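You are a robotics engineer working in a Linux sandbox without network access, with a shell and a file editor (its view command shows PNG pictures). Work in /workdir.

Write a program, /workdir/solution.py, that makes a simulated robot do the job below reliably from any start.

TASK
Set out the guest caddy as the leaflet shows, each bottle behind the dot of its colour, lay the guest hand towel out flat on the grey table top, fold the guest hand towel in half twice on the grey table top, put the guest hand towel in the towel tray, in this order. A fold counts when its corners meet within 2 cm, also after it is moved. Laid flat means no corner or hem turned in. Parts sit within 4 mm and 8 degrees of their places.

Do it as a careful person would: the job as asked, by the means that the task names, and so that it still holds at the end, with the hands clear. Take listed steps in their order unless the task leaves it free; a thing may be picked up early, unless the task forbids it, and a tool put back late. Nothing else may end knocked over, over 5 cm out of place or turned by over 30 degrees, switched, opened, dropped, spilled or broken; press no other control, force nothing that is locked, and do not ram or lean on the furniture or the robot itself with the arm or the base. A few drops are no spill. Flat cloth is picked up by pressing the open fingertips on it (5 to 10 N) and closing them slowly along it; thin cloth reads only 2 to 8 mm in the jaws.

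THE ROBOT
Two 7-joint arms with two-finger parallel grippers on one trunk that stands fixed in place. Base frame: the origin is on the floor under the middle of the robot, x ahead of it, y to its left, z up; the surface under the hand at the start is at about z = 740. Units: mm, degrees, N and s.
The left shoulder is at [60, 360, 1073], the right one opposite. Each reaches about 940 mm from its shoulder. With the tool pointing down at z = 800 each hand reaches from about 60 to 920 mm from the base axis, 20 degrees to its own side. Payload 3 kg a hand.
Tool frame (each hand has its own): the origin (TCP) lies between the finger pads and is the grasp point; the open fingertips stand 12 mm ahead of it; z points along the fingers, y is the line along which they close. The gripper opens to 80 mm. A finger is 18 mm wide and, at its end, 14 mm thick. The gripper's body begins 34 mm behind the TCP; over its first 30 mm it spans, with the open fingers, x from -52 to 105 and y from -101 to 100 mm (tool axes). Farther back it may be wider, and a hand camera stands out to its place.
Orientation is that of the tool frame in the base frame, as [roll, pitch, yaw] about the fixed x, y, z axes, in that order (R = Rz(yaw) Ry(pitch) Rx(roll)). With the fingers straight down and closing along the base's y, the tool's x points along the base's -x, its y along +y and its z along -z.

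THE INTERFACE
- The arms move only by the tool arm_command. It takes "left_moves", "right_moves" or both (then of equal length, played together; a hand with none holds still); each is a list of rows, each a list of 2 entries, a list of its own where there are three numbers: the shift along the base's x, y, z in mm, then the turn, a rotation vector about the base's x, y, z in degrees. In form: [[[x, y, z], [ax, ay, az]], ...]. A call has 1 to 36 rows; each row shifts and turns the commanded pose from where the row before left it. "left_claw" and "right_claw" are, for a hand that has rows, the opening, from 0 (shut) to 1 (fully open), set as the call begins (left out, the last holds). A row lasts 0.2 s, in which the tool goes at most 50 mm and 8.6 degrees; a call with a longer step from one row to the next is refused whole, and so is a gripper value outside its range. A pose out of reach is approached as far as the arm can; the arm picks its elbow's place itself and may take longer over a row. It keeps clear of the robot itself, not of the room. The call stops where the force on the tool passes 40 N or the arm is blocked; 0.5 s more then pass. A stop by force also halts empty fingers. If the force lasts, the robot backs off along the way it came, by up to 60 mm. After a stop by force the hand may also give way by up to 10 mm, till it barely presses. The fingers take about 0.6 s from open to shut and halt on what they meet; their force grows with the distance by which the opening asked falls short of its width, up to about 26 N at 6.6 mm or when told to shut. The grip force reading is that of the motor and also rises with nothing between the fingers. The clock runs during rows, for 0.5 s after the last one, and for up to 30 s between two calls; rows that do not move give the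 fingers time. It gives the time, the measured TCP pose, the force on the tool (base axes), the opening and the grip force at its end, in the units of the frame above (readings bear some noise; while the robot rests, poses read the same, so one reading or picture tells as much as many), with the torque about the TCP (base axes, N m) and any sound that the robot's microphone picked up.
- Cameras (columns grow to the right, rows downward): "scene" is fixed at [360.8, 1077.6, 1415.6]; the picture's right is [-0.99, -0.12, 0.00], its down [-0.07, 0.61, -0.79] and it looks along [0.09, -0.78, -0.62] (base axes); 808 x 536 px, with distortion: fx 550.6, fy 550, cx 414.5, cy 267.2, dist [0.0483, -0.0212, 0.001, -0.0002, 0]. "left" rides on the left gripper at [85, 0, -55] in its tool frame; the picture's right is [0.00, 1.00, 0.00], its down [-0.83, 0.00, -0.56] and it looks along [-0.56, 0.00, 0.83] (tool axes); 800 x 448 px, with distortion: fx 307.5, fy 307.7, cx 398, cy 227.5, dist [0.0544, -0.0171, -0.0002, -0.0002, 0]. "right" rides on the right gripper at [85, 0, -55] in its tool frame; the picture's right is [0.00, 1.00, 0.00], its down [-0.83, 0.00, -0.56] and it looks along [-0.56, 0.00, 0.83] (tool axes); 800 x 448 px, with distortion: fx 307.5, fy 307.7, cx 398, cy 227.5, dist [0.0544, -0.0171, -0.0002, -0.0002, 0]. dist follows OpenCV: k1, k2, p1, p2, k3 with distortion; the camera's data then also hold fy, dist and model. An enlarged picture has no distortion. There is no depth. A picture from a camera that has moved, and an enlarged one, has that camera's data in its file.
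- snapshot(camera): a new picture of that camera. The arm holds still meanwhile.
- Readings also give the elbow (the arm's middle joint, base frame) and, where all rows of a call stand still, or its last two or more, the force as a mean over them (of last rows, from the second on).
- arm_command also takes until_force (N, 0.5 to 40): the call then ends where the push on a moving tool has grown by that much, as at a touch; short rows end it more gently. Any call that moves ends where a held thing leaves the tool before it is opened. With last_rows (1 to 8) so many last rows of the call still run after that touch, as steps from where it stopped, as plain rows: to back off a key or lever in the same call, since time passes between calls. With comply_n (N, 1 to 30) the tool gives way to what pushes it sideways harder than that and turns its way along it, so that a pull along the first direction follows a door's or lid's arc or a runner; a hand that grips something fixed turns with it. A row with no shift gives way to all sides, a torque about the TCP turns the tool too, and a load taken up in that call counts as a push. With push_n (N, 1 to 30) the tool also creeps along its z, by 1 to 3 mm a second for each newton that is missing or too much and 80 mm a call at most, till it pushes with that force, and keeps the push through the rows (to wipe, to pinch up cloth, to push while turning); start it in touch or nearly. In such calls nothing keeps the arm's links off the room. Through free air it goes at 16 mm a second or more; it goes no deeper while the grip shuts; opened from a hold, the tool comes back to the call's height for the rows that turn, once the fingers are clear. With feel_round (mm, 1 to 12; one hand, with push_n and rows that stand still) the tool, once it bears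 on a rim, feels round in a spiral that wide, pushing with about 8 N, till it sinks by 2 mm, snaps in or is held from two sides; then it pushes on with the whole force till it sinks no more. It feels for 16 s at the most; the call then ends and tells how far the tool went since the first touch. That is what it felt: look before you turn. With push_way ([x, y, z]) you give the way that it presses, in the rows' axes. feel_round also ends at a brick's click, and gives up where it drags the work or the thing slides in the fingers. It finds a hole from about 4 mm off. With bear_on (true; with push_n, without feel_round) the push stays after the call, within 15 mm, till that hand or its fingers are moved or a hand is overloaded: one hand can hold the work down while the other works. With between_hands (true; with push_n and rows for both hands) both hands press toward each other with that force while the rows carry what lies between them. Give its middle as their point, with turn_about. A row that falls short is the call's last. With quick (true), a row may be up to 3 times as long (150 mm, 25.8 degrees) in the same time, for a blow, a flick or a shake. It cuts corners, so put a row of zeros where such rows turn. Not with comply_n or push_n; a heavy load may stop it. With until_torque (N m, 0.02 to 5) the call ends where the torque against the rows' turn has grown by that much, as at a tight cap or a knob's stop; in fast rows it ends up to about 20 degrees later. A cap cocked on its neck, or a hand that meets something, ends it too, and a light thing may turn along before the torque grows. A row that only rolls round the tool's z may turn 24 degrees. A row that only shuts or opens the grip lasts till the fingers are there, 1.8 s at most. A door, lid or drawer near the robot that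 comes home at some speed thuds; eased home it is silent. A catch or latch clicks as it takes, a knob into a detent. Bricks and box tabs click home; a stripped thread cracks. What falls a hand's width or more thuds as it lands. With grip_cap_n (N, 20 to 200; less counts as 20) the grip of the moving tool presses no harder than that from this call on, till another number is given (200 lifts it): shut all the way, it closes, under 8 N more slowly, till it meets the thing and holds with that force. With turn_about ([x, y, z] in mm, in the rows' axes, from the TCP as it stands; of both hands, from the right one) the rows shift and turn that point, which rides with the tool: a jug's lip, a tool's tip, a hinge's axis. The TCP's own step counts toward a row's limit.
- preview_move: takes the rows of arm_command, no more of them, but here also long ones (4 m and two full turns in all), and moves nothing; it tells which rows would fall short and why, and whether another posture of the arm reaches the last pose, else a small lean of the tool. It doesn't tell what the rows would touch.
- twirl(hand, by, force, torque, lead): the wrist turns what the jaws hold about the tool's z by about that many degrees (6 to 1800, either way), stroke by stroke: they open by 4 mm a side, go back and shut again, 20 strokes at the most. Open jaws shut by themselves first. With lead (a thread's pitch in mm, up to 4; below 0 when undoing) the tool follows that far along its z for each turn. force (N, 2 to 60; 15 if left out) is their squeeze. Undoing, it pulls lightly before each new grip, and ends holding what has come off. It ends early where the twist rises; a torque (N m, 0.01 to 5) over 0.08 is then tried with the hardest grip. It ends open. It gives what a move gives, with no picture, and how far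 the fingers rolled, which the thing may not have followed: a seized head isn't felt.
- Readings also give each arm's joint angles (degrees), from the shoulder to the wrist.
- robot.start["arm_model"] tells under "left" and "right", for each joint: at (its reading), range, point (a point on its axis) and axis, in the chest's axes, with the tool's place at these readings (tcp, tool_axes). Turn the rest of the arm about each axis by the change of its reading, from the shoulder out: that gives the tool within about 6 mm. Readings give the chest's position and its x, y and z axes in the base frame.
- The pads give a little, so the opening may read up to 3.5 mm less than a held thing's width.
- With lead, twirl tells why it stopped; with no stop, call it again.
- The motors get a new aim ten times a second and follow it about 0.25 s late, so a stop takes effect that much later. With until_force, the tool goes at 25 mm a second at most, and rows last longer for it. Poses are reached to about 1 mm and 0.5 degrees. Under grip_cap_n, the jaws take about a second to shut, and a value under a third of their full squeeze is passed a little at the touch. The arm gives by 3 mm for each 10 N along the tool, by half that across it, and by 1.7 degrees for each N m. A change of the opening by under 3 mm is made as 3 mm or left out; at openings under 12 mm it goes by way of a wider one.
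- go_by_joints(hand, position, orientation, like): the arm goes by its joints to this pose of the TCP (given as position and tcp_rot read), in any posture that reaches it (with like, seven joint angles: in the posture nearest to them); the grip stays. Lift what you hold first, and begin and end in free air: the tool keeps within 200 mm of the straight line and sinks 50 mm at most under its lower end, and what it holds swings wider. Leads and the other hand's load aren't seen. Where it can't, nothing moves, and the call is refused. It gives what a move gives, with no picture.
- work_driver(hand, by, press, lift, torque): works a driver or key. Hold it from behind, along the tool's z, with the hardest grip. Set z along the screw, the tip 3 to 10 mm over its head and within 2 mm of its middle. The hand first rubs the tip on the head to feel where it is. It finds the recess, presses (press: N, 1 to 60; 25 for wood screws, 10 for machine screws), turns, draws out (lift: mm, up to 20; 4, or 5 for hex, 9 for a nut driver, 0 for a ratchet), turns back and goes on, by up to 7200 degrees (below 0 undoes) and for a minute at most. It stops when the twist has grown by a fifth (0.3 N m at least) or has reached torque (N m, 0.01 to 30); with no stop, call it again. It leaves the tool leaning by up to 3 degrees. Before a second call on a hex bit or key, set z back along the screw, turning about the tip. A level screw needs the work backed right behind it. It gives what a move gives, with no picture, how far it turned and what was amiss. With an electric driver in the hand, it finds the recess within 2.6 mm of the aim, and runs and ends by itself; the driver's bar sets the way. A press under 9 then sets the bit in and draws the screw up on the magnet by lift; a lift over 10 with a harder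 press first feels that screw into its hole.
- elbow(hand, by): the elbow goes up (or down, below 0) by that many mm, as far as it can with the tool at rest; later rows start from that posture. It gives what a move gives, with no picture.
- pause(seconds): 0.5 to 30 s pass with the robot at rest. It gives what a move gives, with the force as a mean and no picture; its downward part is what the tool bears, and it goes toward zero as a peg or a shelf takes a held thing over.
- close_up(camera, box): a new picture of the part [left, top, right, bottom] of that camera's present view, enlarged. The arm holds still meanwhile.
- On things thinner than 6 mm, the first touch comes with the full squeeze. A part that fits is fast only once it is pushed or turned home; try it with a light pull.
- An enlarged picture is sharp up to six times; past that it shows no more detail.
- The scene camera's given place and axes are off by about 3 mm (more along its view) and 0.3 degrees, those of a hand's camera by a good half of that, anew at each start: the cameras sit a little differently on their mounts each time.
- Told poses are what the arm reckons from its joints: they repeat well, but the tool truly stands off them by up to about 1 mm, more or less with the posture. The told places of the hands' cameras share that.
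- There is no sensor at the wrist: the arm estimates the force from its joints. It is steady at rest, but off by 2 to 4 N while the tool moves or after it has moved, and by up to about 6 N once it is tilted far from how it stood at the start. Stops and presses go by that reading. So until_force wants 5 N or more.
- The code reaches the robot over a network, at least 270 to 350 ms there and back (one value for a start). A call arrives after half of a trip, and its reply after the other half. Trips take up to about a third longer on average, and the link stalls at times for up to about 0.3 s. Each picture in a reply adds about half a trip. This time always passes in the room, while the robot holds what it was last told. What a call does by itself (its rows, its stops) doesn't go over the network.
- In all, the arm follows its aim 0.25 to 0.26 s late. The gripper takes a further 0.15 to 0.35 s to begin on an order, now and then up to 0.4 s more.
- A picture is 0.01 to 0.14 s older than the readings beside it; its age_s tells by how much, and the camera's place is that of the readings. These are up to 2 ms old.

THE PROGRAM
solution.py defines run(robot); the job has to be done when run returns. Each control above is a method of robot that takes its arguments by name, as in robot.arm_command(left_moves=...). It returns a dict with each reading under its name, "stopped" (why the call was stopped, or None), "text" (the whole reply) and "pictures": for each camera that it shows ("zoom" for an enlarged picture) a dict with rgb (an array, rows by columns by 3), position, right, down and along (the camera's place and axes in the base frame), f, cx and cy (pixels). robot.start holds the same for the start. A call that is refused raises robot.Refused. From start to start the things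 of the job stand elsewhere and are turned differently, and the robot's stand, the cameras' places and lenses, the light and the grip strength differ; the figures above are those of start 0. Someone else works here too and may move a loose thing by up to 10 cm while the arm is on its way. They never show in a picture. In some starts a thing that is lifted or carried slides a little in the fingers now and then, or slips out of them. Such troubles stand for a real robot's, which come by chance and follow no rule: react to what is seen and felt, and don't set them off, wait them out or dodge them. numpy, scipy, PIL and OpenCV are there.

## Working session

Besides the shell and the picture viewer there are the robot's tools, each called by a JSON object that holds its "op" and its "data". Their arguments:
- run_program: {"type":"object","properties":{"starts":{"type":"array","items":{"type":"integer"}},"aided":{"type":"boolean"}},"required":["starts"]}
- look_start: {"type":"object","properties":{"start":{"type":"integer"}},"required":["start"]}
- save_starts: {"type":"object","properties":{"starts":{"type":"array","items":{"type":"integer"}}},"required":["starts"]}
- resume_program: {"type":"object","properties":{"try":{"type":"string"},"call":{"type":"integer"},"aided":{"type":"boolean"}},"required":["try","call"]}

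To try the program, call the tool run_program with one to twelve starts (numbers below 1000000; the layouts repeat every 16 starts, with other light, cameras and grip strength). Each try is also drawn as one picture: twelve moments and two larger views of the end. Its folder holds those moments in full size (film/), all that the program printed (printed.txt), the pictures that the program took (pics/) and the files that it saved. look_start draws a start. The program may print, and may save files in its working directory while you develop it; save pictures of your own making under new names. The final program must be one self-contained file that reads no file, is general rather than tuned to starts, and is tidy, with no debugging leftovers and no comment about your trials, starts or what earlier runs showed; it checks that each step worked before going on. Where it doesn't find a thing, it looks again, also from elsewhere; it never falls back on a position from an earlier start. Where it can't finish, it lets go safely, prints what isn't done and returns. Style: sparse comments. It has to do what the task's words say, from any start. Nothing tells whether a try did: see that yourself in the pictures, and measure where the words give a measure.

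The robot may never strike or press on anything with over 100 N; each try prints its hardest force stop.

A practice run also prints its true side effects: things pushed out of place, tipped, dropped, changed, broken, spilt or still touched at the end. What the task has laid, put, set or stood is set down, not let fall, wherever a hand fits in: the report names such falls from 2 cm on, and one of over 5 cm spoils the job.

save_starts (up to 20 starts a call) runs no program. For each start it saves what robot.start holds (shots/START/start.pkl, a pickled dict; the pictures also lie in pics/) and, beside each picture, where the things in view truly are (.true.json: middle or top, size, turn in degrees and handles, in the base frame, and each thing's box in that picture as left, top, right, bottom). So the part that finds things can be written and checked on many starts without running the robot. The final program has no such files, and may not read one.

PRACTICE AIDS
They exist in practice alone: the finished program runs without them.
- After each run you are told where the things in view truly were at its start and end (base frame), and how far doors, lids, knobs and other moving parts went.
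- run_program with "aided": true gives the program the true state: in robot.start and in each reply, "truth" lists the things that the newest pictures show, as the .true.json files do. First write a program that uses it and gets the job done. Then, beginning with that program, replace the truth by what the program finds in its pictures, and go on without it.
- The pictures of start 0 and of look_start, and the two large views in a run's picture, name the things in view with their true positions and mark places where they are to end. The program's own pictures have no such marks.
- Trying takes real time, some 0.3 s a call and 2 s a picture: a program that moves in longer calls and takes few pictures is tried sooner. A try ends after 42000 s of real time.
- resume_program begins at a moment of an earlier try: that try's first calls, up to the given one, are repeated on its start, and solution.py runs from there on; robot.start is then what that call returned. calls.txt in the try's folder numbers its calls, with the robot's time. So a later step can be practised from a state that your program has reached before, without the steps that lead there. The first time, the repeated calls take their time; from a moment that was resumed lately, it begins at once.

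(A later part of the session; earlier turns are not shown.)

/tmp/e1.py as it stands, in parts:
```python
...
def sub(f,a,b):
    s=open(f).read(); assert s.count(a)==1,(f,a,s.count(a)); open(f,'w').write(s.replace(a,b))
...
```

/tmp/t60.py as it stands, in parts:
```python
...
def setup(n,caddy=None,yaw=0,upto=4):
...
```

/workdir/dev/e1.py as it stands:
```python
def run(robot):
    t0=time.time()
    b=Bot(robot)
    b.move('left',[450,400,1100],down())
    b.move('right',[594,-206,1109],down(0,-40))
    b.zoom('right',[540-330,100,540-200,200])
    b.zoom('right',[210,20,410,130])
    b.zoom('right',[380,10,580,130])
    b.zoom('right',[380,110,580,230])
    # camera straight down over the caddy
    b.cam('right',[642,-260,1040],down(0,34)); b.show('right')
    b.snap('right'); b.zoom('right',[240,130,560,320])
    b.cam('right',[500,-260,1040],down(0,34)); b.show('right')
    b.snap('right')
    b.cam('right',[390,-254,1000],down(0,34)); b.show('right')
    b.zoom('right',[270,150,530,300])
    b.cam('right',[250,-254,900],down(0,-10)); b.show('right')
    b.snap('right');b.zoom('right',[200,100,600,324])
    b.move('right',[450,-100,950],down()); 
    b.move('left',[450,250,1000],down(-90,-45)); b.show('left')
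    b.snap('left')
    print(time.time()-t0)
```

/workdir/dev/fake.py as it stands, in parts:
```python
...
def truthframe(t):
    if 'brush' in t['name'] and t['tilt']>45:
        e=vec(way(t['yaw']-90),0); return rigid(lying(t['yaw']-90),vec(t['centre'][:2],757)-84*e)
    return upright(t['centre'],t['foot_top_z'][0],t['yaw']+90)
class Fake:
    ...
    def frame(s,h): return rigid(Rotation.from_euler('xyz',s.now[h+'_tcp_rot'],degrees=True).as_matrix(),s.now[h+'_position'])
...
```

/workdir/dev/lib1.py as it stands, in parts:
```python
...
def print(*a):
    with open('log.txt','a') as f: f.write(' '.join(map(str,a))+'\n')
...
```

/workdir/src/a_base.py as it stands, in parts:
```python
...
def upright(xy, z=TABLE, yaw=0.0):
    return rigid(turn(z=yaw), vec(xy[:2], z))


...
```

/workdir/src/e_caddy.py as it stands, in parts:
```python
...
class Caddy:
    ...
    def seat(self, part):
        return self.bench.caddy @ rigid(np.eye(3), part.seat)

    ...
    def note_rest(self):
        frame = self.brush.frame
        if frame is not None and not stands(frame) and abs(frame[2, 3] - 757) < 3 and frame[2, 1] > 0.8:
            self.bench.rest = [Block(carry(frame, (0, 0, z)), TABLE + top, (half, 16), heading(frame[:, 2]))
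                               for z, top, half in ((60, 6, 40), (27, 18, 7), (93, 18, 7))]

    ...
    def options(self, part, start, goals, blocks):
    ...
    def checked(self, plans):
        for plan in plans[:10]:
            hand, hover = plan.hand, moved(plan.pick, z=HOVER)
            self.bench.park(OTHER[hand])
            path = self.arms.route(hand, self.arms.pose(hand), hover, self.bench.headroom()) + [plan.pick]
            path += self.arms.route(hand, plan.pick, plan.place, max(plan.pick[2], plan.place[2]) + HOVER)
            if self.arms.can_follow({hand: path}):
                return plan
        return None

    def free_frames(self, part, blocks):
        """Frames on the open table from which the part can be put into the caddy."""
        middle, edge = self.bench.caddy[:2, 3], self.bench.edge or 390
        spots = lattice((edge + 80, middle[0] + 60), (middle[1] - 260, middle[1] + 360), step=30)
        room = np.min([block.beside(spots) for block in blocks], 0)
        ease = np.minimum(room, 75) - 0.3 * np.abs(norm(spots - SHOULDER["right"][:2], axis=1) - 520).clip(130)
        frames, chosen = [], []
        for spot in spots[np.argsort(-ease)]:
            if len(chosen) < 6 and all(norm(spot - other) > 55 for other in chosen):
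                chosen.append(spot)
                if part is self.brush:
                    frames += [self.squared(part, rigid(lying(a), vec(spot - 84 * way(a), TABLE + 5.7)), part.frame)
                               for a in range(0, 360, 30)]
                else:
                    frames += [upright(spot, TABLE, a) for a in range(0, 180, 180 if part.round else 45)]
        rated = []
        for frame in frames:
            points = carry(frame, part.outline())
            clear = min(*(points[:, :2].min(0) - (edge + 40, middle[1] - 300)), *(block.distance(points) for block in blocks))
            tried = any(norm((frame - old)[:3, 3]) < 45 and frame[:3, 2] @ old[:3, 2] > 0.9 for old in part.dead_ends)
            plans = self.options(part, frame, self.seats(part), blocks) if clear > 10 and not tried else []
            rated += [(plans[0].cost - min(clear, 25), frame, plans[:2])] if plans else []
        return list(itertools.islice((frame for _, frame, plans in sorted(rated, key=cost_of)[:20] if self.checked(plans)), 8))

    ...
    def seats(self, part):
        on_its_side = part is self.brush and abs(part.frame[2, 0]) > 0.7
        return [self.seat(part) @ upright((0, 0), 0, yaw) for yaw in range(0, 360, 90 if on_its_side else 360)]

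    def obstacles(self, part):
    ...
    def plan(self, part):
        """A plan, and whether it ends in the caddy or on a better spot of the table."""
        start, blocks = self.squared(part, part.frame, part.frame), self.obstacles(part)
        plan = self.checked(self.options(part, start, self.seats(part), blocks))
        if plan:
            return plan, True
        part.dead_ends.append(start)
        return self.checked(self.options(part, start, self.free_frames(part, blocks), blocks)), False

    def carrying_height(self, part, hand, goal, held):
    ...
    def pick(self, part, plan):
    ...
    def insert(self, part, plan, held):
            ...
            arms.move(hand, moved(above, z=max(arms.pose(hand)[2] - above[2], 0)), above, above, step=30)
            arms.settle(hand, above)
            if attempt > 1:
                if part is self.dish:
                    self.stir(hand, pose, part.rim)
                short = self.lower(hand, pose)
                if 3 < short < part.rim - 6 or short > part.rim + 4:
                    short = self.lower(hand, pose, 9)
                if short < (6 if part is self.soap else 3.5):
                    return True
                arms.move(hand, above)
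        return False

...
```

```bash
cd /workdir; cat src/f_outline.py; cat dev/w0.py dev/w8.py dev/w9.py dev/mk.sh
```

```text
# ---------------------------------------------------------------- the towel's outline

WIDTH, LENGTH, LAYER = 297.0, 411.0, 6.0
Corner = namedtuple("Corner", "at inward angle doubt step")


def line_through(points):
    """The middle, direction and scatter of points along a line."""
    middle = points.mean(0)
    _, spread, axis = np.linalg.svd(points - middle, full_matrices=False)
    return middle, axis[0] * np.sign(axis[0] @ (points[-1] - points[0]) + 1e-9), spread[1] / math.sqrt(len(points))


def crossing(a, u, b, v):
    return a + u * ((b - a) @ left_of(v)) / (u @ left_of(v) + 1e-9)


class Outline:
    """The rim of the towel on the table, anticlockwise in steps of 2 mm, where it lies so many layers deep."""

    def __init__(self, view, layers=1):
        self.points, self.seen, self.area, self.corners = np.zeros((0, 2)), np.zeros(0, bool), 0.0, []
        mask = cv2.morphologyEx(np.uint8(view.mask("purple")) & view.open, cv2.MORPH_CLOSE, np.ones((3, 3)))
        bulk = cv2.morphologyEx(mask, cv2.MORPH_OPEN, np.ones((15, 15)))
        _, pieces = cv2.connectedComponents(mask)
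        spots = view.onto(np.argwhere(bulk[::4, ::4])[:, ::-1] * 4, TABLE) if bulk[::4, ::4].any() else np.zeros((0, 2))
        near = pieces[::4, ::4][bulk[::4, ::4] > 0][(np.abs(spots - (560, 50)) < (440, 700)).all(1)]
        if len(near) < 40:
            return
        large = cv2.resize(np.float32(pieces == np.bincount(near).argmax()), None, fx=3, fy=3)
        rims = cv2.findContours(np.uint8(large > 0.5), cv2.RETR_EXTERNAL, cv2.CHAIN_APPROX_NONE)[0]
        pixels = (max(rims, key=len)[:, 0] - 1) / 3
        high, low = view.onto(pixels, TABLE + LAYER * layers), view.onto(pixels, TABLE + 1)
        sense = np.sign(cv2.contourArea(np.float32(high), True))
        inward = sense * left_of(np.roll(high, -12, 0) - np.roll(high, 12, 0))
        points = np.where(((view.eye[:2] - high) * inward).sum(1, keepdims=True) < 0, low, high)[::int(sense)]
        points = np.mean([np.roll(points, k, 0) for k in range(-3, 4)], 0)
        run = np.cumsum(norm(points - np.roll(points, 1, 0), axis=1))
        at = np.arange(0, run[-1], 2.0)
        self.points = np.column_stack([np.interp(at, run, c) for c in points.T])
        seen = cv2.erode(view.open, np.ones((7, 7)))[view.index(pixels)][::int(sense)]
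        self.seen = np.interp(at, run, seen) > 0.99
        self.area = cv2.contourArea(np.float32(self.points)) / (WIDTH * LENGTH)
        self.find_corners()

    def find_corners(self):
        """A corner of the towel is square and sharp, between straight hems; a fold seldom is all that."""
        points = self.points
        before, after = unit(points - np.roll(points, 10, 0)), unit(np.roll(points, -10, 0) - points)
        bend = np.degrees(np.arctan2((left_of(before) * after).sum(1), (before * after).sum(1)))
        for i in np.flatnonzero((bend > 45) & (bend >= np.max([np.roll(bend, k) for k in range(-10, 11)], 0))):
            arms = [points.take(i + np.arange(*span), 0, mode="wrap") for span in ((-17, -2), (3, 18))]
            if self.seen.take(i + np.arange(-9, 10), mode="wrap").all():
                (a, u, first), (b, v, second) = map(line_through, arms)
                angle, tip = 180 - wrap(heading(v) - heading(u), 90), crossing(a, u, b, v)
                blunt = norm(points.take(i + np.arange(-4, 5), 0, mode="wrap") - tip, axis=1).min()
                doubt = abs(angle - 88) / 15 + blunt / 3 + (first + second) / 1.5
                self.corners.append(Corner(tip if blunt < 6 else points[i], unit(v - u), angle, doubt, i))

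    def plain_spot(self, step):
        middle, along, _ = line_through(self.points.take(step + np.arange(-12, 13), 0, mode="wrap"))
        return Corner(middle, left_of(along), 180.0, 3.5, step % len(self.points))

    def hems(self):
        """(doubt, first end, second end) for stretches of the rim that may be a short hem, likeliest first."""
        pairs, found = list(itertools.permutations(self.corners, 2)), []
        for corner in self.corners:
            pairs += [(corner, self.plain_spot(corner.step + 140)), (self.plain_spot(corner.step - 140), corner)]
        for a, b in pairs:
            chord, rim = norm(a.at - b.at), 2 * ((b.step - a.step) % len(self.points))
            if 190 < chord < 420:
                misfit = min(abs(rim - WIDTH), abs(rim - LENGTH) + 30) / 20 + (rim - chord) / 40
                found.append((a.doubt + b.doubt + misfit, a, b))
        return sorted(found, key=lambda hem: hem[0])

    @property
    def middle(self):
        return (self.points.min(0) + self.points.max(0)) / 2

    def inside(self, xy):
        return cv2.pointPolygonTest(np.float32(self.points), tuple(xy), True)

    def square_corner(self, xy, yaw, within):
        """Where the outermost layers near xy end, for a corner that points toward yaw; None if it isn't in view."""
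        near = np.flatnonzero(norm(self.points - xy, axis=1) < within)
        if not len(near):
            return None
        tip = near[np.argmax(self.points[near] @ way(yaw))]
        steps = tip + np.arange(-14, 15)
        rim, normals = self.points.take(steps, 0, mode="wrap"), way(yaw + vec(-45, 45))
        corner = (rim @ normals.T).max(0) @ normals
        good = self.seen.take(steps[7:-7], mode="wrap").all() and norm(corner - self.points[tip]) < 19
        return corner if good else None

    def quad(self, ahead=0.0):
        """Looking that way, the corners at the far right, far left, near left and near right; None if it has no four."""
        yaws = wrap(cv2.minAreaRect(np.float32(self.points))[2], ahead, 90) + vec(-45, 45, 135, 225)
        corners = [self.square_corner(self.middle, yaw, LENGTH) for yaw in yaws]
        return None if any(corner is None for corner in corners) else np.array(corners)

    def end_corners(self, ahead):
        quad = self.quad(ahead)
        return [Corner(quad[i], unit(unit(quad[[i - 1, i + 1]] - quad[i]).sum(0)), 90.0, 0.0, 0) for i in (0, 1)]

    def is_rectangle(self, depth, width, slack, ahead=0.0):
        quad = self.quad(ahead)
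        if quad is None:
            return False
        lengths = norm(quad - np.roll(quad, 1, 0), axis=1)
        filled = self.area * WIDTH * LENGTH / cv2.contourArea(np.float32(quad))
        return np.abs(lengths - [depth, width] * 2).max() < slack and abs(filled - 1) < 0.07


def top_corner(view, near, normals, layers):
    """The corner of the uppermost layer: going outward along either normal, it ends at the first dark line."""
    steps, ends = np.arange(-70.0, 36.0), vec(-25, -25)
    for k in (0, 1, 0, 1):
        beside = ends[1 - k] - np.arange(7, 24, 2)
        spots = near + steps[:, None, None] * normals[k] + beside[:, None] * normals[1 - k]
        pixels = np.float32(view.pixels(at_height(spots, TABLE + LAYER * layers)))
        profile = np.log(cv2.remap(np.float32(view.image[..., 0]), pixels, None, cv2.INTER_LINEAR).clip(0.02))
        dark = np.flatnonzero(np.median(profile[:-4] - profile[4:], 1) > 0.14)
        if not len(dark):
            return None
        ends[k] = steps[dark[0] + 3]
    return near + ends @ normals
import random
rnd=random.SystemRandom()
def tw():
    t=SPY.truth.get('guest hand towel'); return np.array(t['own_corners'],float) if t else np.zeros((4,3))
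def twlog(tag):
    t=SPY.truth.get('guest hand towel')
    log(SPY.n,SPY.t,tag,*((np.int32(t['own_corners']).tolist(),t['lies_open'],t['top_z']) if t else ()))
def jaw(A,h): return [np.int32(carry(np.linalg.inv(A.frame(h)),x).round()).tolist() for x in tw() if norm(x-A.frame(h)[:3,3])<55 and x[2]>765]
def who(c,C):
    d=norm(C[:,:2]-c.at,axis=1); return int(d.argmin()) if d.min()<14 else '-'
def heights(A,h,inw):
    F=A.frame(h); g=A.gap(h); t=carry(F,[(0,g/2+3,12),(0,-g/2-3,12)]); t=t[np.argsort(-t[:,:2]@inw)]; return (t[:,2]-740).round(1).tolist()
def I(x): return np.int32(np.round(x)).tolist()
NOTE={}
def trace_towel():
    trace(Towel,'choose_site',lambda s:f'{s.near} {s.far} {s.sideways} edge {s.bench.edge:.0f}')
    trace(Towel,'pinch',lambda s,p,g:f'L{g.layers}/{g.taken} d{g.depth} gap{[NOTE.pop("gap"+h,None) for h in p]} {[NOTE.pop(h,None) for h in p]} pitch{[I(p[h][4:]@way(p[h][3])) for h in p]} at{[I(p[h][:2]) for h in p]}',False)
    trace(Towel,'pleat',lambda s,p:f'{[s.arms.gap(h) for h in p]} {[I(s.arms.pose(h)) for h in p]}',False)
    for n in ('put_down','drag','shake_out','scatter','transfer','draw_aside'): trace(Towel,n,args=False)
    trace(Towel,'draw_taut')
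    fq=Towel.squeeze
    def squeeze(s,inward,pinch):
        for h in inward: NOTE[h]=heights(s.arms,h,inward[h]),I(s.arms.now[h+'_contact_force'][2])
        fq(s,inward,pinch)
        for h in inward: NOTE['gap'+h]=s.arms.gap(h)
    Towel.squeeze=squeeze
    f=Towel.sight
    def sight(s,c,o,l,w):
        r=f(s,c,o,l,w); C=tw()
        if w==25 or not r: log(SPY.n,' sight',w,r and [I(r[h]-c[h]) for h in r],'jaw',[jaw(s.arms,h) for h in HANDS],[s.arms.gap(h) for h in HANDS])
        return r
    Towel.sight=sight
    g=Towel.spread
    def spread(s,o):
        log('   hems',' '.join(f'{who(a,tw())}{who(b,tw())}:{d:.1f}' for d,a,b in o.hems()[:4])); return g(s,o)
    Towel.spread=spread
    fg=Towel.gauge
    def gauge(s,hand,target,normals,layers):
        r=fg(s,hand,target,normals,layers); C=tw(); C=C[norm(C[:,:2]-target,axis=1)<70]; C=C[np.argsort(C[:,2])]
        log(SPY.n,' gauge',hand[0],layers,r and (I(r[0]),I(r[1])),'truth low..top',[I(normals@(c[:2]-target))+[int(c[2]-740)] for c in C]); return r
    Towel.gauge=gauge
def sides(o,a=0):
    q=o.quad(a); return q is not None and I(norm(q-np.roll(q,1,0),axis=1))
def loose(b):
    b.rest=[Block(t['centre'],t['foot_top_z'][1],vec(t['size'][:2])/2,t['yaw']) for n,t in SPY.truth.items() if n in NAMES.values() and 'brush' not in n or n=='toothbrush rest']
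def flat(T,rounds=6):
    for k in range(rounds+1):
        o=T.look(); twlog(f'look a{o.area:.2f} {sides(o)}')
        if o.is_rectangle(*SHAPES[0]): return o
        if k<rounds: T.spread(o)
def spreadof(C): return I(max(norm(a-b) for a in C for b in C))
def trayerr(b):
    t=SPY.truth.get('towel tray')
    return t and b.tray is not None and (I(b.tray[:2,3]-t['centre'][:2]),I(wrap(heading(b.tray[:,0])-t['yaw']-90,0,180)))
def state(T):
    C=tw()[T.order]; X=way(T.hem_end); N=np.array([X,T.sideways*left_of(X)])
    return [I([*(N@(c-C[0])[:2]),c[2]-740]) for c in C[1:]],spreadof(C[:,:2])
_in=Towel.inspect
def inspect(T,o):
    r=_in(T,o); tray=T.in_tray(o.middle)
    if hasattr(T,'order'): log(SPY.n,SPY.t,'INSP','tray' if tray else 'table',r and I(r[2]@r[1]),*state(T),sides(o,T.hem_end),*(['low',I(r[2]@(r[0]+r[1]-LOW[0])),I(LOW[0]-tw()[T.order[0],:2])] if r and LOW[0] is not None else [])); LOW[0]=None
    return r
Towel.inspect=inspect
_sq=Towel.square_up
LOW=[None]
def square_up(T,o,wanted,low=None):
    LOW[0]=low; r=_sq(T,o,wanted,low); log(SPY.n,SPY.t,'TRAY' if T.in_tray(o.middle) else 'ERR2',r<20,round(r,1) if r<99 else None,*state(T)); return r
Towel.square_up=square_up
_ff=Towel.first_fold
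def first_fold(T,o):
    C=tw(); i=np.argsort(C[:,0]); B,A=(sorted(j,key=lambda k:-C[k,1]*T.sideways) for j in(i[:2],i[2:])); T.order=[A[0],B[0],B[1],A[1]]
    r=_ff(T,o); C=tw()[T.order]; f=vec(1,T.sideways,1)
    log(SPY.n,SPY.t,'ERR1',r,I((C[1]-C[0])*f),I((C[2]-C[3])*f)); return r
Towel.first_fold=first_fold
_lk=Towel.look
def look(T,layers=1):
    if SPY.t>LIMIT and SPY.truth: raise GiveUp('time')
    o=_lk(T,layers); twlog(f'look a{o.area:.2f} {sides(o,T.hem_end)}'); return o
Towel.look=look
_lay=Towel.lay
def lay(T,p,d): log('   lay short' if d else '   lay sure'); return _lay(T,p,d)
Towel.lay=lay
_pa=Towel.put_away
def put_away(T):
    try: return _pa(T)
    except GiveUp as e: log(SPY.n,SPY.t,'GIVEUP',e); return False
Towel.put_away=put_away
LIMIT=980
def bt(s):
    if 'guest caddy' not in SPY.truth: return ''
    t,c=SPY.truth.get('guest toothbrush'),SPY.truth['guest caddy']; F=upright(c['centre'],TABLE,c['yaw']+90)
    return t and f"true{(carry(np.linalg.inv(F),t['centre'])[:2]-(36.6,-98)).round()} z{t['foot_top_z'][0]} tilt{t['tilt']} yaw{I(wrap(t['yaw']-c['yaw']))} caddy{c['centre'][:2]} est{s.bench.caddy[:2,3]}"

_dj=do_job
def do_job(*a):
    try: _dj(*a); log(SPY.n,SPY.t,'DONE',a[1])
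    except Exception:
        import traceback; log('CRASH',traceback.format_exc()[-500:]); raise
_run=run
@guarded
def run(robot):
    trace_towel(); trace(Caddy,'set_out',args=False); trace(Caddy,'put_in'); trace(Caddy,'look_over'); trace(Caddy,'plan',args=False); trace(Caddy,'see_brush_in_hole',lambda s,v:bt(s),False); trace(Towel,'crosswise_site')
    trace(Caddy,'is_home',lambda s,p,v:f'{tr(p.name)} seat{s.seat(p)[:2,3]}')
    _run(robot)

LIMIT=700
_full=run
def brushloop(robot):
    trace(Caddy,'set_out',args=False); trace(Caddy,'put_in'); trace(Caddy,'plan',args=False); trace(Caddy,'see_brush_in_hole',lambda s,v:bt(s),False)
    trace(Caddy,'is_home',lambda s,p,v:f'{tr(p.name)} seat{s.seat(p)[:2,3]}')
    b=Bench(robot); C=Caddy(b); v=b.get_bearings(); C.read_dots(v); br=C.brush; A=b.arms
    C.set_out(v)
    fg,fl=Caddy.grasp,Caddy.let_go
    def grasp(s,p,h,pose):
        r=fg(s,p,h,pose); b.eyes.look(h); log('    gripped',r,A.gap(h),I(A.pose(h)-vec(s.seat(br)[:3,3],0,0,0)),bt(s)); return r
    def let_go(s,h):
        b.eyes.look(h); log('    placed',I(A.pose(h)-vec(s.seat(br)[:3,3],0,0,0)),I(A.now[h+'_contact_force']),bt(s)); fl(s,h)
    Caddy.grasp,Caddy.let_go=grasp,let_go
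    while SPY.t<LIMIT+60 and br.home:
        seat=C.seat(br); yaw=rnd.choice([45,-45,90,180,20,0]); R=turn(*(rnd.choice([3,5])*way(rnd.uniform(0,360)))); ab=carry(seat,(0,0,13))
        goal=rigid(R,ab-R@ab)@seat@upright((0,0),0,yaw); log('PERTURB',yaw,np.degrees(R[:2,2]))
        plan=C.checked(C.options(br,br.frame,[goal],C.obstacles(br)))
        if plan and A.travel(plan.hand,moved(plan.pick,z=HOVER)) and fg(C,br,plan.hand,plan.pick):
            A.move(plan.hand,moved(plan.pick,z=2),moved(plan.place,z=2),step=5); A.settle(plan.hand,plan.place); fl(C,plan.hand)
        C.right_brush()
@guarded
def run(robot):
    y=[t for t in robot.start['truth'] if t['name']=='towel tray' and 'centre' in t]; y=vec(y[0]['centre'][:2]) if y else vec(0,0)
    if any(norm(y-p)<12 for p in ((681,420),(449,557),(603,386),(592,119))):
        globals()['LIMIT']=800; return _full(robot._r)
    trace_towel()
    b=Bench(robot); b.get_bearings(); loose(b); T=Towel(b)
    try:
        while 1: r=T.put_away(); log(SPY.n,SPY.t,'DONE',r); T.redone=0; T.shunned=[]
    except GiveUp as e: log('GIVEUP',e)
#!/bin/bash
cd /workdir; fs=""; for f in "$@"; do fs="$fs dev/$f.py"; done; cat src/*.py dev/dbg.py dev/c3.py $fs > solution.py; python -m py_compile solution.py && wc -l solution.py
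```

```bash
cd /workdir; rm -rf src_041; cp -r src src_041; cat /tmp/t60.py; sed -n 1,202p src/c_things.py
```

```text
import sys; sys.argv=['x']; __name__='x'
exec(open('/workdir/dev/fake.py').read())
import time
def setup(n,caddy=None,yaw=0,upto=4):
    R=Fake(n); b=Bench(R); R.parts=b.parts; T=R.T
    b.edge=T['grey table top']['top'][0]-350
    b.caddy=upright(T['guest caddy']['centre'] if caddy is None else caddy,740,yaw)
    t=T.get('caddy leaflet'); b.leaflet=t and upright(vec(t['centre'][:2])-96.5*way(t['yaw']+90),740,t['yaw']+90)
    t=T['towel tray']; b.tray=upright(t['centre'],740,t['yaw']+90)
    c=Caddy(b); [setattr(p,'seat',vec(36.5,y,8)) for p,y in zip(b.parts,(98,54,10))]
    for k,p in enumerate(b.parts):
        p.frame=c.seat(p) if k<upto or upto>4 and k>4 else truthframe(T[NAMES[p.name]]); p.home=k<upto
    cl=[]
    for h in 'right','left': b.spot_cloth(b.eyes.first[h]); cl.append(b.cloth)
    b.cloth=np.vstack(cl); c.note_rest(); b.park=lambda h:0
    return c,b,T
if len(sys.argv)==1:
  c,b,T=setup(15,(692,-319),-7,5); p=c.brush; p.frame=truthframe(T['guest toothbrush']); c.note_rest()
  bl=c.obstacles(p); start=c.squared(p,p.frame,p.frame)
  print('direct',len(c.options(p,start,c.seats(p),bl)))
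  for hand in HANDS:
    for extra,grip in p.grips:
        pk=c.holds(hand,p,start,grip,p.spread,bl); pl=[h for g in c.seats(p) for h in c.holds(hand,p,g,grip,p.width+9,bl)]
        if pk or pl: print(hand,round(extra),grip[:3,3].round(),[(round(x[0]),x[1].round()) for x in pk],[(round(x[0]),x[1].round()) for x in pl])
  print(len(c.free_frames(p,bl)))
# ---------------------------------------------------------------- the things

# In the caddy's frame, x leads away from the robot and z starts at the table.
CADDY_FLOOR, CADDY_PLATE = 8.0, 34.4
DOTS = [vec(8.7, y, CADDY_PLATE) for y in (10, 54, 98)]
BOTTLE_COLOURS = ("green", "yellow", "pink")
BOTTLE_HOLE_X = 36.5
BEAKER_HOLE, BRUSH_HOLE, DISH_SEAT = vec(30.4, -46), vec(36.6, -102), vec(-36.2, 66.1)


def level(x, y, z, step):
    return lattice(x, y, (z, z), step=step)


def rectangle(x, y, z):
    return sides(*[(x[i], y[k], z) for i, k in ((0, 0), (0, 1), (1, 1), (1, 0), (0, 0))])


CADDY = Shape(
    lines=rectangle((-3.2, 66.7), (-124.7, 124.7), CADDY_PLATE)
    + sides((-30, -124.7, 8), (-67, -124.7, 8), (-67, 20, 8)) + sides((-67, 124.7, 8), (-30, 124.7, 8))
    + rectangle((-66.3, -62), (30.5, 101.7), 14) + rectangle((-55.7, -16.7), (18.7, 23.2), 14)
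    + rectangle((-55.7, -16.7), (109, 113.4), 14)
    + [ring(15.9, CADDY_PLATE, middle=(BOTTLE_HOLE_X, dot[1])) for dot in DOTS]
    + [ring(5.4, CADDY_PLATE, middle=dot[:2]) for dot in DOTS]
    + [ring(26.9, CADDY_PLATE, middle=BEAKER_HOLE), ring(7, CADDY_PLATE, middle=BRUSH_HOLE)],
    bands=sides((-67, 124.7, 0), (-67, -124.7, 0)) + sides((-3.2, 120, CADDY_PLATE - 8), (-3.2, -120, CADDY_PLATE - 8)),
    probes=[("wood", np.vstack([level((2, 62), (-120, 120), 34, 30), level((-62, -40), (-120, 120), 8, 30)]),
             np.vstack([level((-76, -76), (-120, 120), 0, 30), level((74, 74), (-120, 120), 34, 30),
                        level((-60, 60), (-136, -136), 20, 20), level((-60, 60), (136, 136), 20, 20)]))])

# The leaflet's frame lies at the middle of its front edge; its face leans back.
LEAFLET_LEAN = 0.545
LEAFLET_MARGIN = np.array([(z * LEAFLET_LEAN, y, z) for z, y in lattice((4, 12), (-205, 205), step=10)])
LEAFLET_ROUND = np.vstack([level((-10, -10), (-205, 205), 0, 10), level((0, 6), (216, 250), 0, 6),
                           level((0, 6), (-250, -216), 0, 6)])
LEAFLET = Shape(lines=sides((60, -210, 110), (0, -210, 1), (0, 210, 1), (60, 210, 110)),
                probes=[("white", LEAFLET_MARGIN, LEAFLET_ROUND), ("table", LEAFLET_ROUND, LEAFLET_MARGIN)])

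TABLE_EDGE = Shape(lines=sides((0, -220, 0), (0, 220, 0)),
                   probes=[("table", level((8, 30), (-220, 220), 0, 22), level((-30, -8), (-220, 220), 0, 22))])

TRAY = Shape(bodies=[np.vstack([ring(14, z, (131, 96)) for z in (0, 35)])],
             probes=[("wood", np.vstack([level((-120, 120), (-84, 84), 10, 45), ring(10, 30, (128, 93), count=16)]),
                      np.array([(x, y, 17) for x, y in lattice((-168, 168), (-133, 133), step=34)
                                if abs(x) > 160 or abs(y) > 125]))])


def spine(*heights):
    return np.array([(0, 0, z) for z in heights], float)


def flanks(radius, length):
    """Points round a lying thing."""
    return np.vstack([lattice((x, x), (0, 0), (8, length - 8), step=20) for x in (-radius - 7, radius + 7)]
                     + [spine(-12, length + 12)])


def bottle_shape(colour):
    top = np.vstack([ring(8.5, 92, count=10), ring(3, 92, count=4), ring(8, 70, count=6)])
    return Shape([np.vstack([ring(13.5, 0), ring(15.05, 2), ring(15.05, 66.5), ring(11.5, 75)]),
                  np.vstack([ring(11.5, 75), ring(11.5, 90.3), ring(10.7, 91.3)])],
                 bands=[ring(15.05, 19), ring(15.05, 64)], probes=[(colour, top, ring(27, 84, count=12))],
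                 fallen=[(colour, spine(5, 9, 13, 69, 73, 77, 81, 85, 88) + (0, 5, 0),
                          np.vstack([flanks(15, 92), spine(26, 32, 40, 48, 56) + (0, 15, 0)]))])


BEAKER = Shape([np.vstack([ring(25.2, 0), ring(26.2, 83.7)])], lines=[ring(23.05, 83.7)], bands=[ring(26.2, 83.7)],
               probes=[("ridge", ring(24.6, 84, count=24), ring(17, 84, count=12))],
               fallen=[("pale", lattice((-10, 10), (24, 24), (8, 76), step=10), flanks(28, 84))])
BRUSH = Shape([np.vstack([ring(3.5, 0, count=12), ring(5.75, 3, count=12), ring(5.75, 104, count=12),
                          ring(3.3, 137, count=12)]),
               box((-5.3, 5.3), (-0.6, 1.1), (137, 166.5)), box((-4.4, 4.4), (2, 13.7), (143, 166))],
              lines=sides((-4.4, 13.7, 143), (4.4, 13.7, 143), (4.4, 13.7, 166), (-4.4, 13.7, 166), (-4.4, 13.7, 143)),
              probes=[("purple", lattice((0, 0), (0, 0), (4, 130), step=8),
                       np.array([(x, 0, z) for z in range(10, 170, 25) for x in (-14, 14)] + [(0, 0, -10), (0, 12, 154)]))])
BRUSH_HEAD = np.vstack([box((-5.8, 5.8), (-0.9, 1.1), (137, 167.7)), box((-4.8, 4.8), (-1.9, 2.1), (137, 168.2))])
DISH = Shape([np.vstack([ring(9.5, 13, (16, 32.8)), ring(9.5, 0, (14.6, 32.6))])], lines=[ring(4, 14.4, (17.2, 34.3))],
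             probes=[("teal", level((-20, 20), (-36, 36), 12, 12), ring(6, 8, (30, 47), count=8))])
SOAP = Shape([np.vstack([ring(0.3 + 6.5 * math.cos(a), 11 + side * (4.5 + 6.5 * math.sin(a)), (11.3, 26.2))
                         for a in (0, 0.5, 1, 1.57) for side in (1, -1)])],
             probes=[("cream", level((-12, 12), (-27, 27), 22, 9),
                      np.array([(x, y, 12) for x, y in lattice((-30, 30), (-45, 45), step=15)
                                if abs(x) > 29 or abs(y) > 44]))])


def fit_brush(view, frame, about):
    """Leans and turns an upright brush till its purple and its white lie where the picture has them.
    Gives the frame and a score from -1 to 1."""
    ends = view.pixels(carry(frame, spine(0, 170)))
    low, high = np.int32(ends.min(0) - 60).clip(0, 400), np.int32(ends.max(0) + 60).clip(40)
    white = (view.saturation < 0.2) & (view.bright > 0.7)
    merits = [cv2.resize(np.float32(merit * view.open)[low[1]:high[1], low[0]:high[0]], None, fx=2, fy=2)
              for merit in (2.0 * view.mask("purple") - 1, 1.3 * white - 1)]
    layers = [(BRUSH.bodies[0], 1), (BRUSH_HEAD, 1), (BRUSH.bodies[2], 2)]

    def placed(angles):
        lean = turn(*angles[:2])
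        return rigid(lean, about - lean @ about) @ frame @ upright((0, 0), 0, angles[2])

    def misfit(angles):
        brush, canvas = placed(angles), np.zeros(merits[0].shape, np.uint8)
        for body, colour in layers[::1 if (view.eye - brush[:3, 3]) @ brush[:3, 1] > 2 else -1]:
            pixels = 2 * (view.pixels(carry(brush, body)) - low) + 0.5
            cv2.fillConvexPoly(canvas, cv2.convexHull(np.int32(16 * pixels)), colour, shift=4)
        return -merits[0][canvas == 1].sum() - merits[1][canvas == 2].sum(), np.count_nonzero(canvas)

    simplex = np.vstack([np.zeros(3), np.diag([2, 2, 20])])
    best = min((minimize(lambda angles: misfit(angles)[0], np.zeros(3), method="Nelder-Mead",
                         options={"initial_simplex": simplex + (0, 0, yaw), "maxfev": 70}) for yaw in range(0, 360, 45)),
               key=lambda result: result.fun)
    return placed(best.x), -best.fun / (misfit(best.x)[1] + 1)


def lying(yaw):
    """A thing's z axis along the table toward yaw, with its y axis up."""
    return turn(z=yaw + 90) @ turn(x=90)


def from_above(tips, pitch):
    """A grip with the lowest edge of the fingertips at this point of the thing."""
    rotation = turn(y=pitch) @ DOWNWARD
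    return rigid(rotation, vec(tips) + (0, 0, 9 * abs(rotation[2, 0])) - FINGERTIP * rotation[:, 2])


def along_brush(where, tilt, side, low, roll=0):
    """A grip from the side of the bristles, or so far round; a low one leaves room for the table under the brush."""
    rotation = turn(x=tilt - 90) @ turn(z=side) @ DOWNWARD
    reach = FINGERTIP * abs(rotation[1, 2]) + 9 * abs(rotation[1, 0])
    across = 6 * np.sign(roll) * (where > 140)
    return upright((0, 0), 0, roll) @ rigid(rotation, (across, reach - 4.7 if low else 1, where))


def end_on(height, pitch, yaw=0, back=0.0):
    rotation = turn(z=yaw) @ turn(y=pitch) @ DOWNWARD
    return rigid(rotation, vec(0, 0, height) - back * rotation[:, 2])


class Part:
    """A loose part. Grips are (cost, the tool's frame in the part's); turns about z leave it looking the same.
    Rests are the (height, rotations) in which it may be found. It goes to its seat, over a rim that much higher."""

    def __init__(self, name, shape, size, width, spread, grips, turns, rests, seat=None, rim=26.4):
        self.name, self.shape, self.width, self.spread, self.seat, self.rim = name, shape, width, spread, seat, rim
        self.half, self.radius, self.height = vec(size[:2]), size[2], size[3]
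        self.grips, self.turns, self.rests, self.round = grips, turns, rests, len(turns) > 2
        self.frame, self.home, self.strayed, self.dead_ends = None, False, False, []

    def middle(self):
        return carry(self.frame, (0, 0, self.height / 2))

    def bodies(self, frame=None):
        return [carry(self.frame if frame is None else frame, body) for body in self.shape.bodies]

    def outline(self):
        return np.vstack([*self.shape.bodies, lattice((0, 0), (0, 0), (0, self.height))])

    def block(self, frame):
        if stands(frame):
            return Block(frame[:3, 3], frame[2, 3] + self.height, self.half, heading(frame[:, 0]), self.radius)
        middle = carry(frame, (0, 0, self.height / 2))
        return Block(middle, middle[2] + self.radius, (self.height / 2 - self.radius, 0), heading(frame[:, 2]), self.radius)

    def freedoms(self, frame, span):
        if stands(frame):
            return on_table(span, 0 if self.round else 9)
        return on_table(span, 5) + [pivot(frame[:3, 2], 20)] * (not self.round)

    def leeway(self, frame):
        """The freedoms of a part that may rest on other things."""
        level = np.eye(3)[:2] if stands(frame) else [vec(left_of(unit(frame[:2, 2])), 0)]
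        return self.freedoms(frame, 3) + [slide((0, 0, 1), 8)] + [pivot(axis, 12) for axis in level]


def round_part(name, shape, radius, height, grip_height, seat=None):
    grips = [(0.4 * abs(pitch), end_on(grip_height + abs(pitch) / 5, pitch)) for pitch in range(-48, 49, 12)]
    grips += [(30 + rise, end_on(grip_height - 6 + rise, pitch, back=3)) for pitch in (-76, -67, 67, 76) for rise in (0, 20)]
    rests = [(TABLE, [np.eye(3)]), (TABLE + radius, [lying(a) for a in range(0, 360, 10)])]
    return Part(name, shape, (0, 0, radius, height), 2 * radius, 2 * radius + 22, grips, range(0, 360, 15), rests, seat)


def make_parts():
    """In the leaflet's order."""
    flat = [(TABLE, [turn(z=a) for a in range(0, 180, 12)])]
    pitches = (0, -10, 10, -20, 20, -30, 30)
    by_head = [(0.5 * abs(tilt - 15) + 8 * low, along_brush(151, tilt, 90, low, roll))
               for tilt in (0, 5, 10, 15, 20, 25) for low in (False, True) for roll in (0, -90, 90)]
    by_handle = [(60 + abs(tilt) / 2, along_brush(62, tilt, side, True, roll))
                 for tilt in (0, -15, 15, -30, 30) for side in (90, -90) for roll in (0, -90, 90)]
    by_top = [(0.4 * abs(pitch), end_on(156, pitch, side)) for pitch in (0, -15, 15, -30, 30) for side in (90, -90)]
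    brush_rests = [(z, [lying(a) for a in range(0, 360, 5)]) for z in (TABLE + 5.7, 757)]
    return [round_part(colour + " bottle", bottle_shape(colour), 15, 92, 64) for colour in BOTTLE_COLOURS] + [
        round_part("beaker", BEAKER, 26, 85, 70, vec(BEAKER_HOLE, CADDY_FLOOR)),
        Part("toothbrush", BRUSH, (0, 0, 6, 168), 10.5, 30, by_head + by_handle + by_top, [0], brush_rests,
             vec(BRUSH_HOLE, CADDY_FLOOR)),
        Part("soap dish", DISH, (19, 36, 6, 16), 3.6, 20, [(0.8 * abs(p), from_above((0, 40.1, 8), p)) for p in pitches],
             [0, 180], flat, vec(DISH_SEAT, CADDY_FLOOR), 6),
        Part("soap", SOAP, (14, 29, 4, 22), 66, 80,
             [(0.8 * abs(p) + 60 * rise, from_above((0, 0, 10 + 4.5 * rise), p)) for p in pitches for rise in (0, 1)],
             [0, 180], flat, vec(DISH_SEAT, CADDY_FLOOR + 7), 9)]
```

```bash
cd /workdir; cat > /tmp/e70.py <<'EOF'
exec(open('/tmp/e1.py').read().split("g='/workdir")[0])
e='/workdir/src/e_caddy.py'
sub(e,"if short < (6 if part is self.soap else 3.5):","if short < {self.soap: 6, self.dish: 3.5}.get(part, 9):")
sub(e,"for plan in plans[:10]:","for plan in plans[:24]:")
sub(e,"def free_frames(self, part, blocks):","def free_frames(self, part, seats, blocks):")
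sub(e,"plans = self.options(part, frame, self.seats(part), blocks) if clear","plans = self.options(part, frame, seats, blocks) if clear")
sub(e,'''        on_its_side = part is self.brush and abs(part.frame[2, 0]) > 0.7
        return [self.seat(part) @ upright((0, 0), 0, yaw) for yaw in range(0, 360, 90 if on_its_side else 360)]
''','''        """Sets of goals, the better first: the brush can still be turned once it stands in its hole."""
        turned = [self.seat(part) @ upright((0, 0), 0, yaw) for yaw in range(0, 360, 90)]
        if part is not self.brush:
            return [turned[:1]]
        return [turned] if abs(part.frame[2, 0]) > 0.7 else [turned[:1], turned]
''')
sub(e,'''        plan = self.checked(self.options(part, start, self.seats(part), blocks))
        if plan:
            return plan, True
        part.dead_ends.append(start)
        return self.checked(self.options(part, start, self.free_frames(part, blocks), blocks)), False
''','''        for seats in self.seats(part):
            if plan := self.checked(self.options(part, start, seats, blocks)):
                return plan, True
            part.dead_ends.append(start)
            if plan := self.checked(self.options(part, start, self.free_frames(part, seats, blocks), blocks)):
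                return plan, False
        return None, False
''')
EOF
python /tmp/e70.py; grep -n "seats(" src/*.py; cat > /tmp/t71.py <<'EOF'
import sys; sys.argv=['x','1']
exec(open('/tmp/t60.py').read().split("if len(sys.argv)==1")[0])
c,b,T=setup(15,(692,-319),-7,5); p=c.brush; p.frame=truthframe(T['guest toothbrush']); c.note_rest()
t=time.time(); pl,d=c.plan(p); print(d, pl and (pl.hand, pl.pick.round(), pl.place.round(), pl.cost), time.time()-t)
EOF
cat dev/fake.py | head -30; timeout 300 python /tmp/t71.py
```

```text
src/e_caddy.py:218:    def seats(self, part):
src/e_caddy.py:231:        for seats in self.seats(part):
# kinematic stand-in: catches Python errors and shows the plans
import sys,copy; sys.path.insert(0,'/workdir/dev')
from data import *
for f in sorted(glob.glob('/workdir/src/*.py')): exec(compile(open(f).read(),f,'exec'))
np.set_printoptions(suppress=True,precision=0,linewidth=200)
from layouts import things
NAMES={'green bottle':'guest shampoo bottle','yellow bottle':'guest conditioner bottle','pink bottle':'guest lotion bottle','beaker':'guest beaker','toothbrush':'guest toothbrush','soap dish':'guest soap dish','soap':'guest soap'}
def truthframe(t):
    if 'brush' in t['name'] and t['tilt']>45:
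        e=vec(way(t['yaw']-90),0); return rigid(lying(t['yaw']-90),vec(t['centre'][:2],757)-84*e)
    return upright(t['centre'],t['foot_top_z'][0],t['yaw']+90)
class Fake:
    class Refused(Exception): pass
    def __init__(s,n):
        s.start=shot(n)[0]; s.now={k:v for k,v in s.start.items() if k!='pictures'}; s.T={}; s.t=0; s.F={}; s.held={}
        for k in range(n%16,48,16): s.T.update(things(k))
    def frame(s,h): return rigid(Rotation.from_euler('xyz',s.now[h+'_tcp_rot'],degrees=True).as_matrix(),s.now[h+'_position'])
    def arm_command(s,**k):
        s.now=dict(s.now,stopped=None)
        for h in HANDS:
            if h+'_moves' not in k: continue
            F=s.frame(h); assert 0<len(k[h+'_moves'])<=36; s.t+=1+.2*len(k[h+'_moves'])
            if h+'_claw' in k:
                assert 0<=k[h+'_claw']<=1; s.now[h+'_finger_gap']=80*k[h+'_claw']; s.held.pop(h,None)
                if k[h+'_claw']==0:
                    s.now[h+'_finger_gap']=11
                    for p in s.parts:
                        if p.name in s.F and p.block(s.F[p.name]).distance(F[None,:3,3])<22 and p is s.cur: s.held[h]=p,np.linalg.inv(F)@s.F[p.name]; s.now[h+'_finger_gap']=p.width
            for d,r in k[h+'_moves']:
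                assert norm(d)<=50 and norm(r)<=8.6,(d,r); F=rigid(turn(*r)@F[:3,:3],F[:3,3]+d)
True ('right', array([ 394., -321.,  766.,   68.,    6.,   14.]), array([ 707., -424.,  810.,  173.,   74.,   -9.]), np.float64(140.84819558251297)) 0.6785731315612793
```

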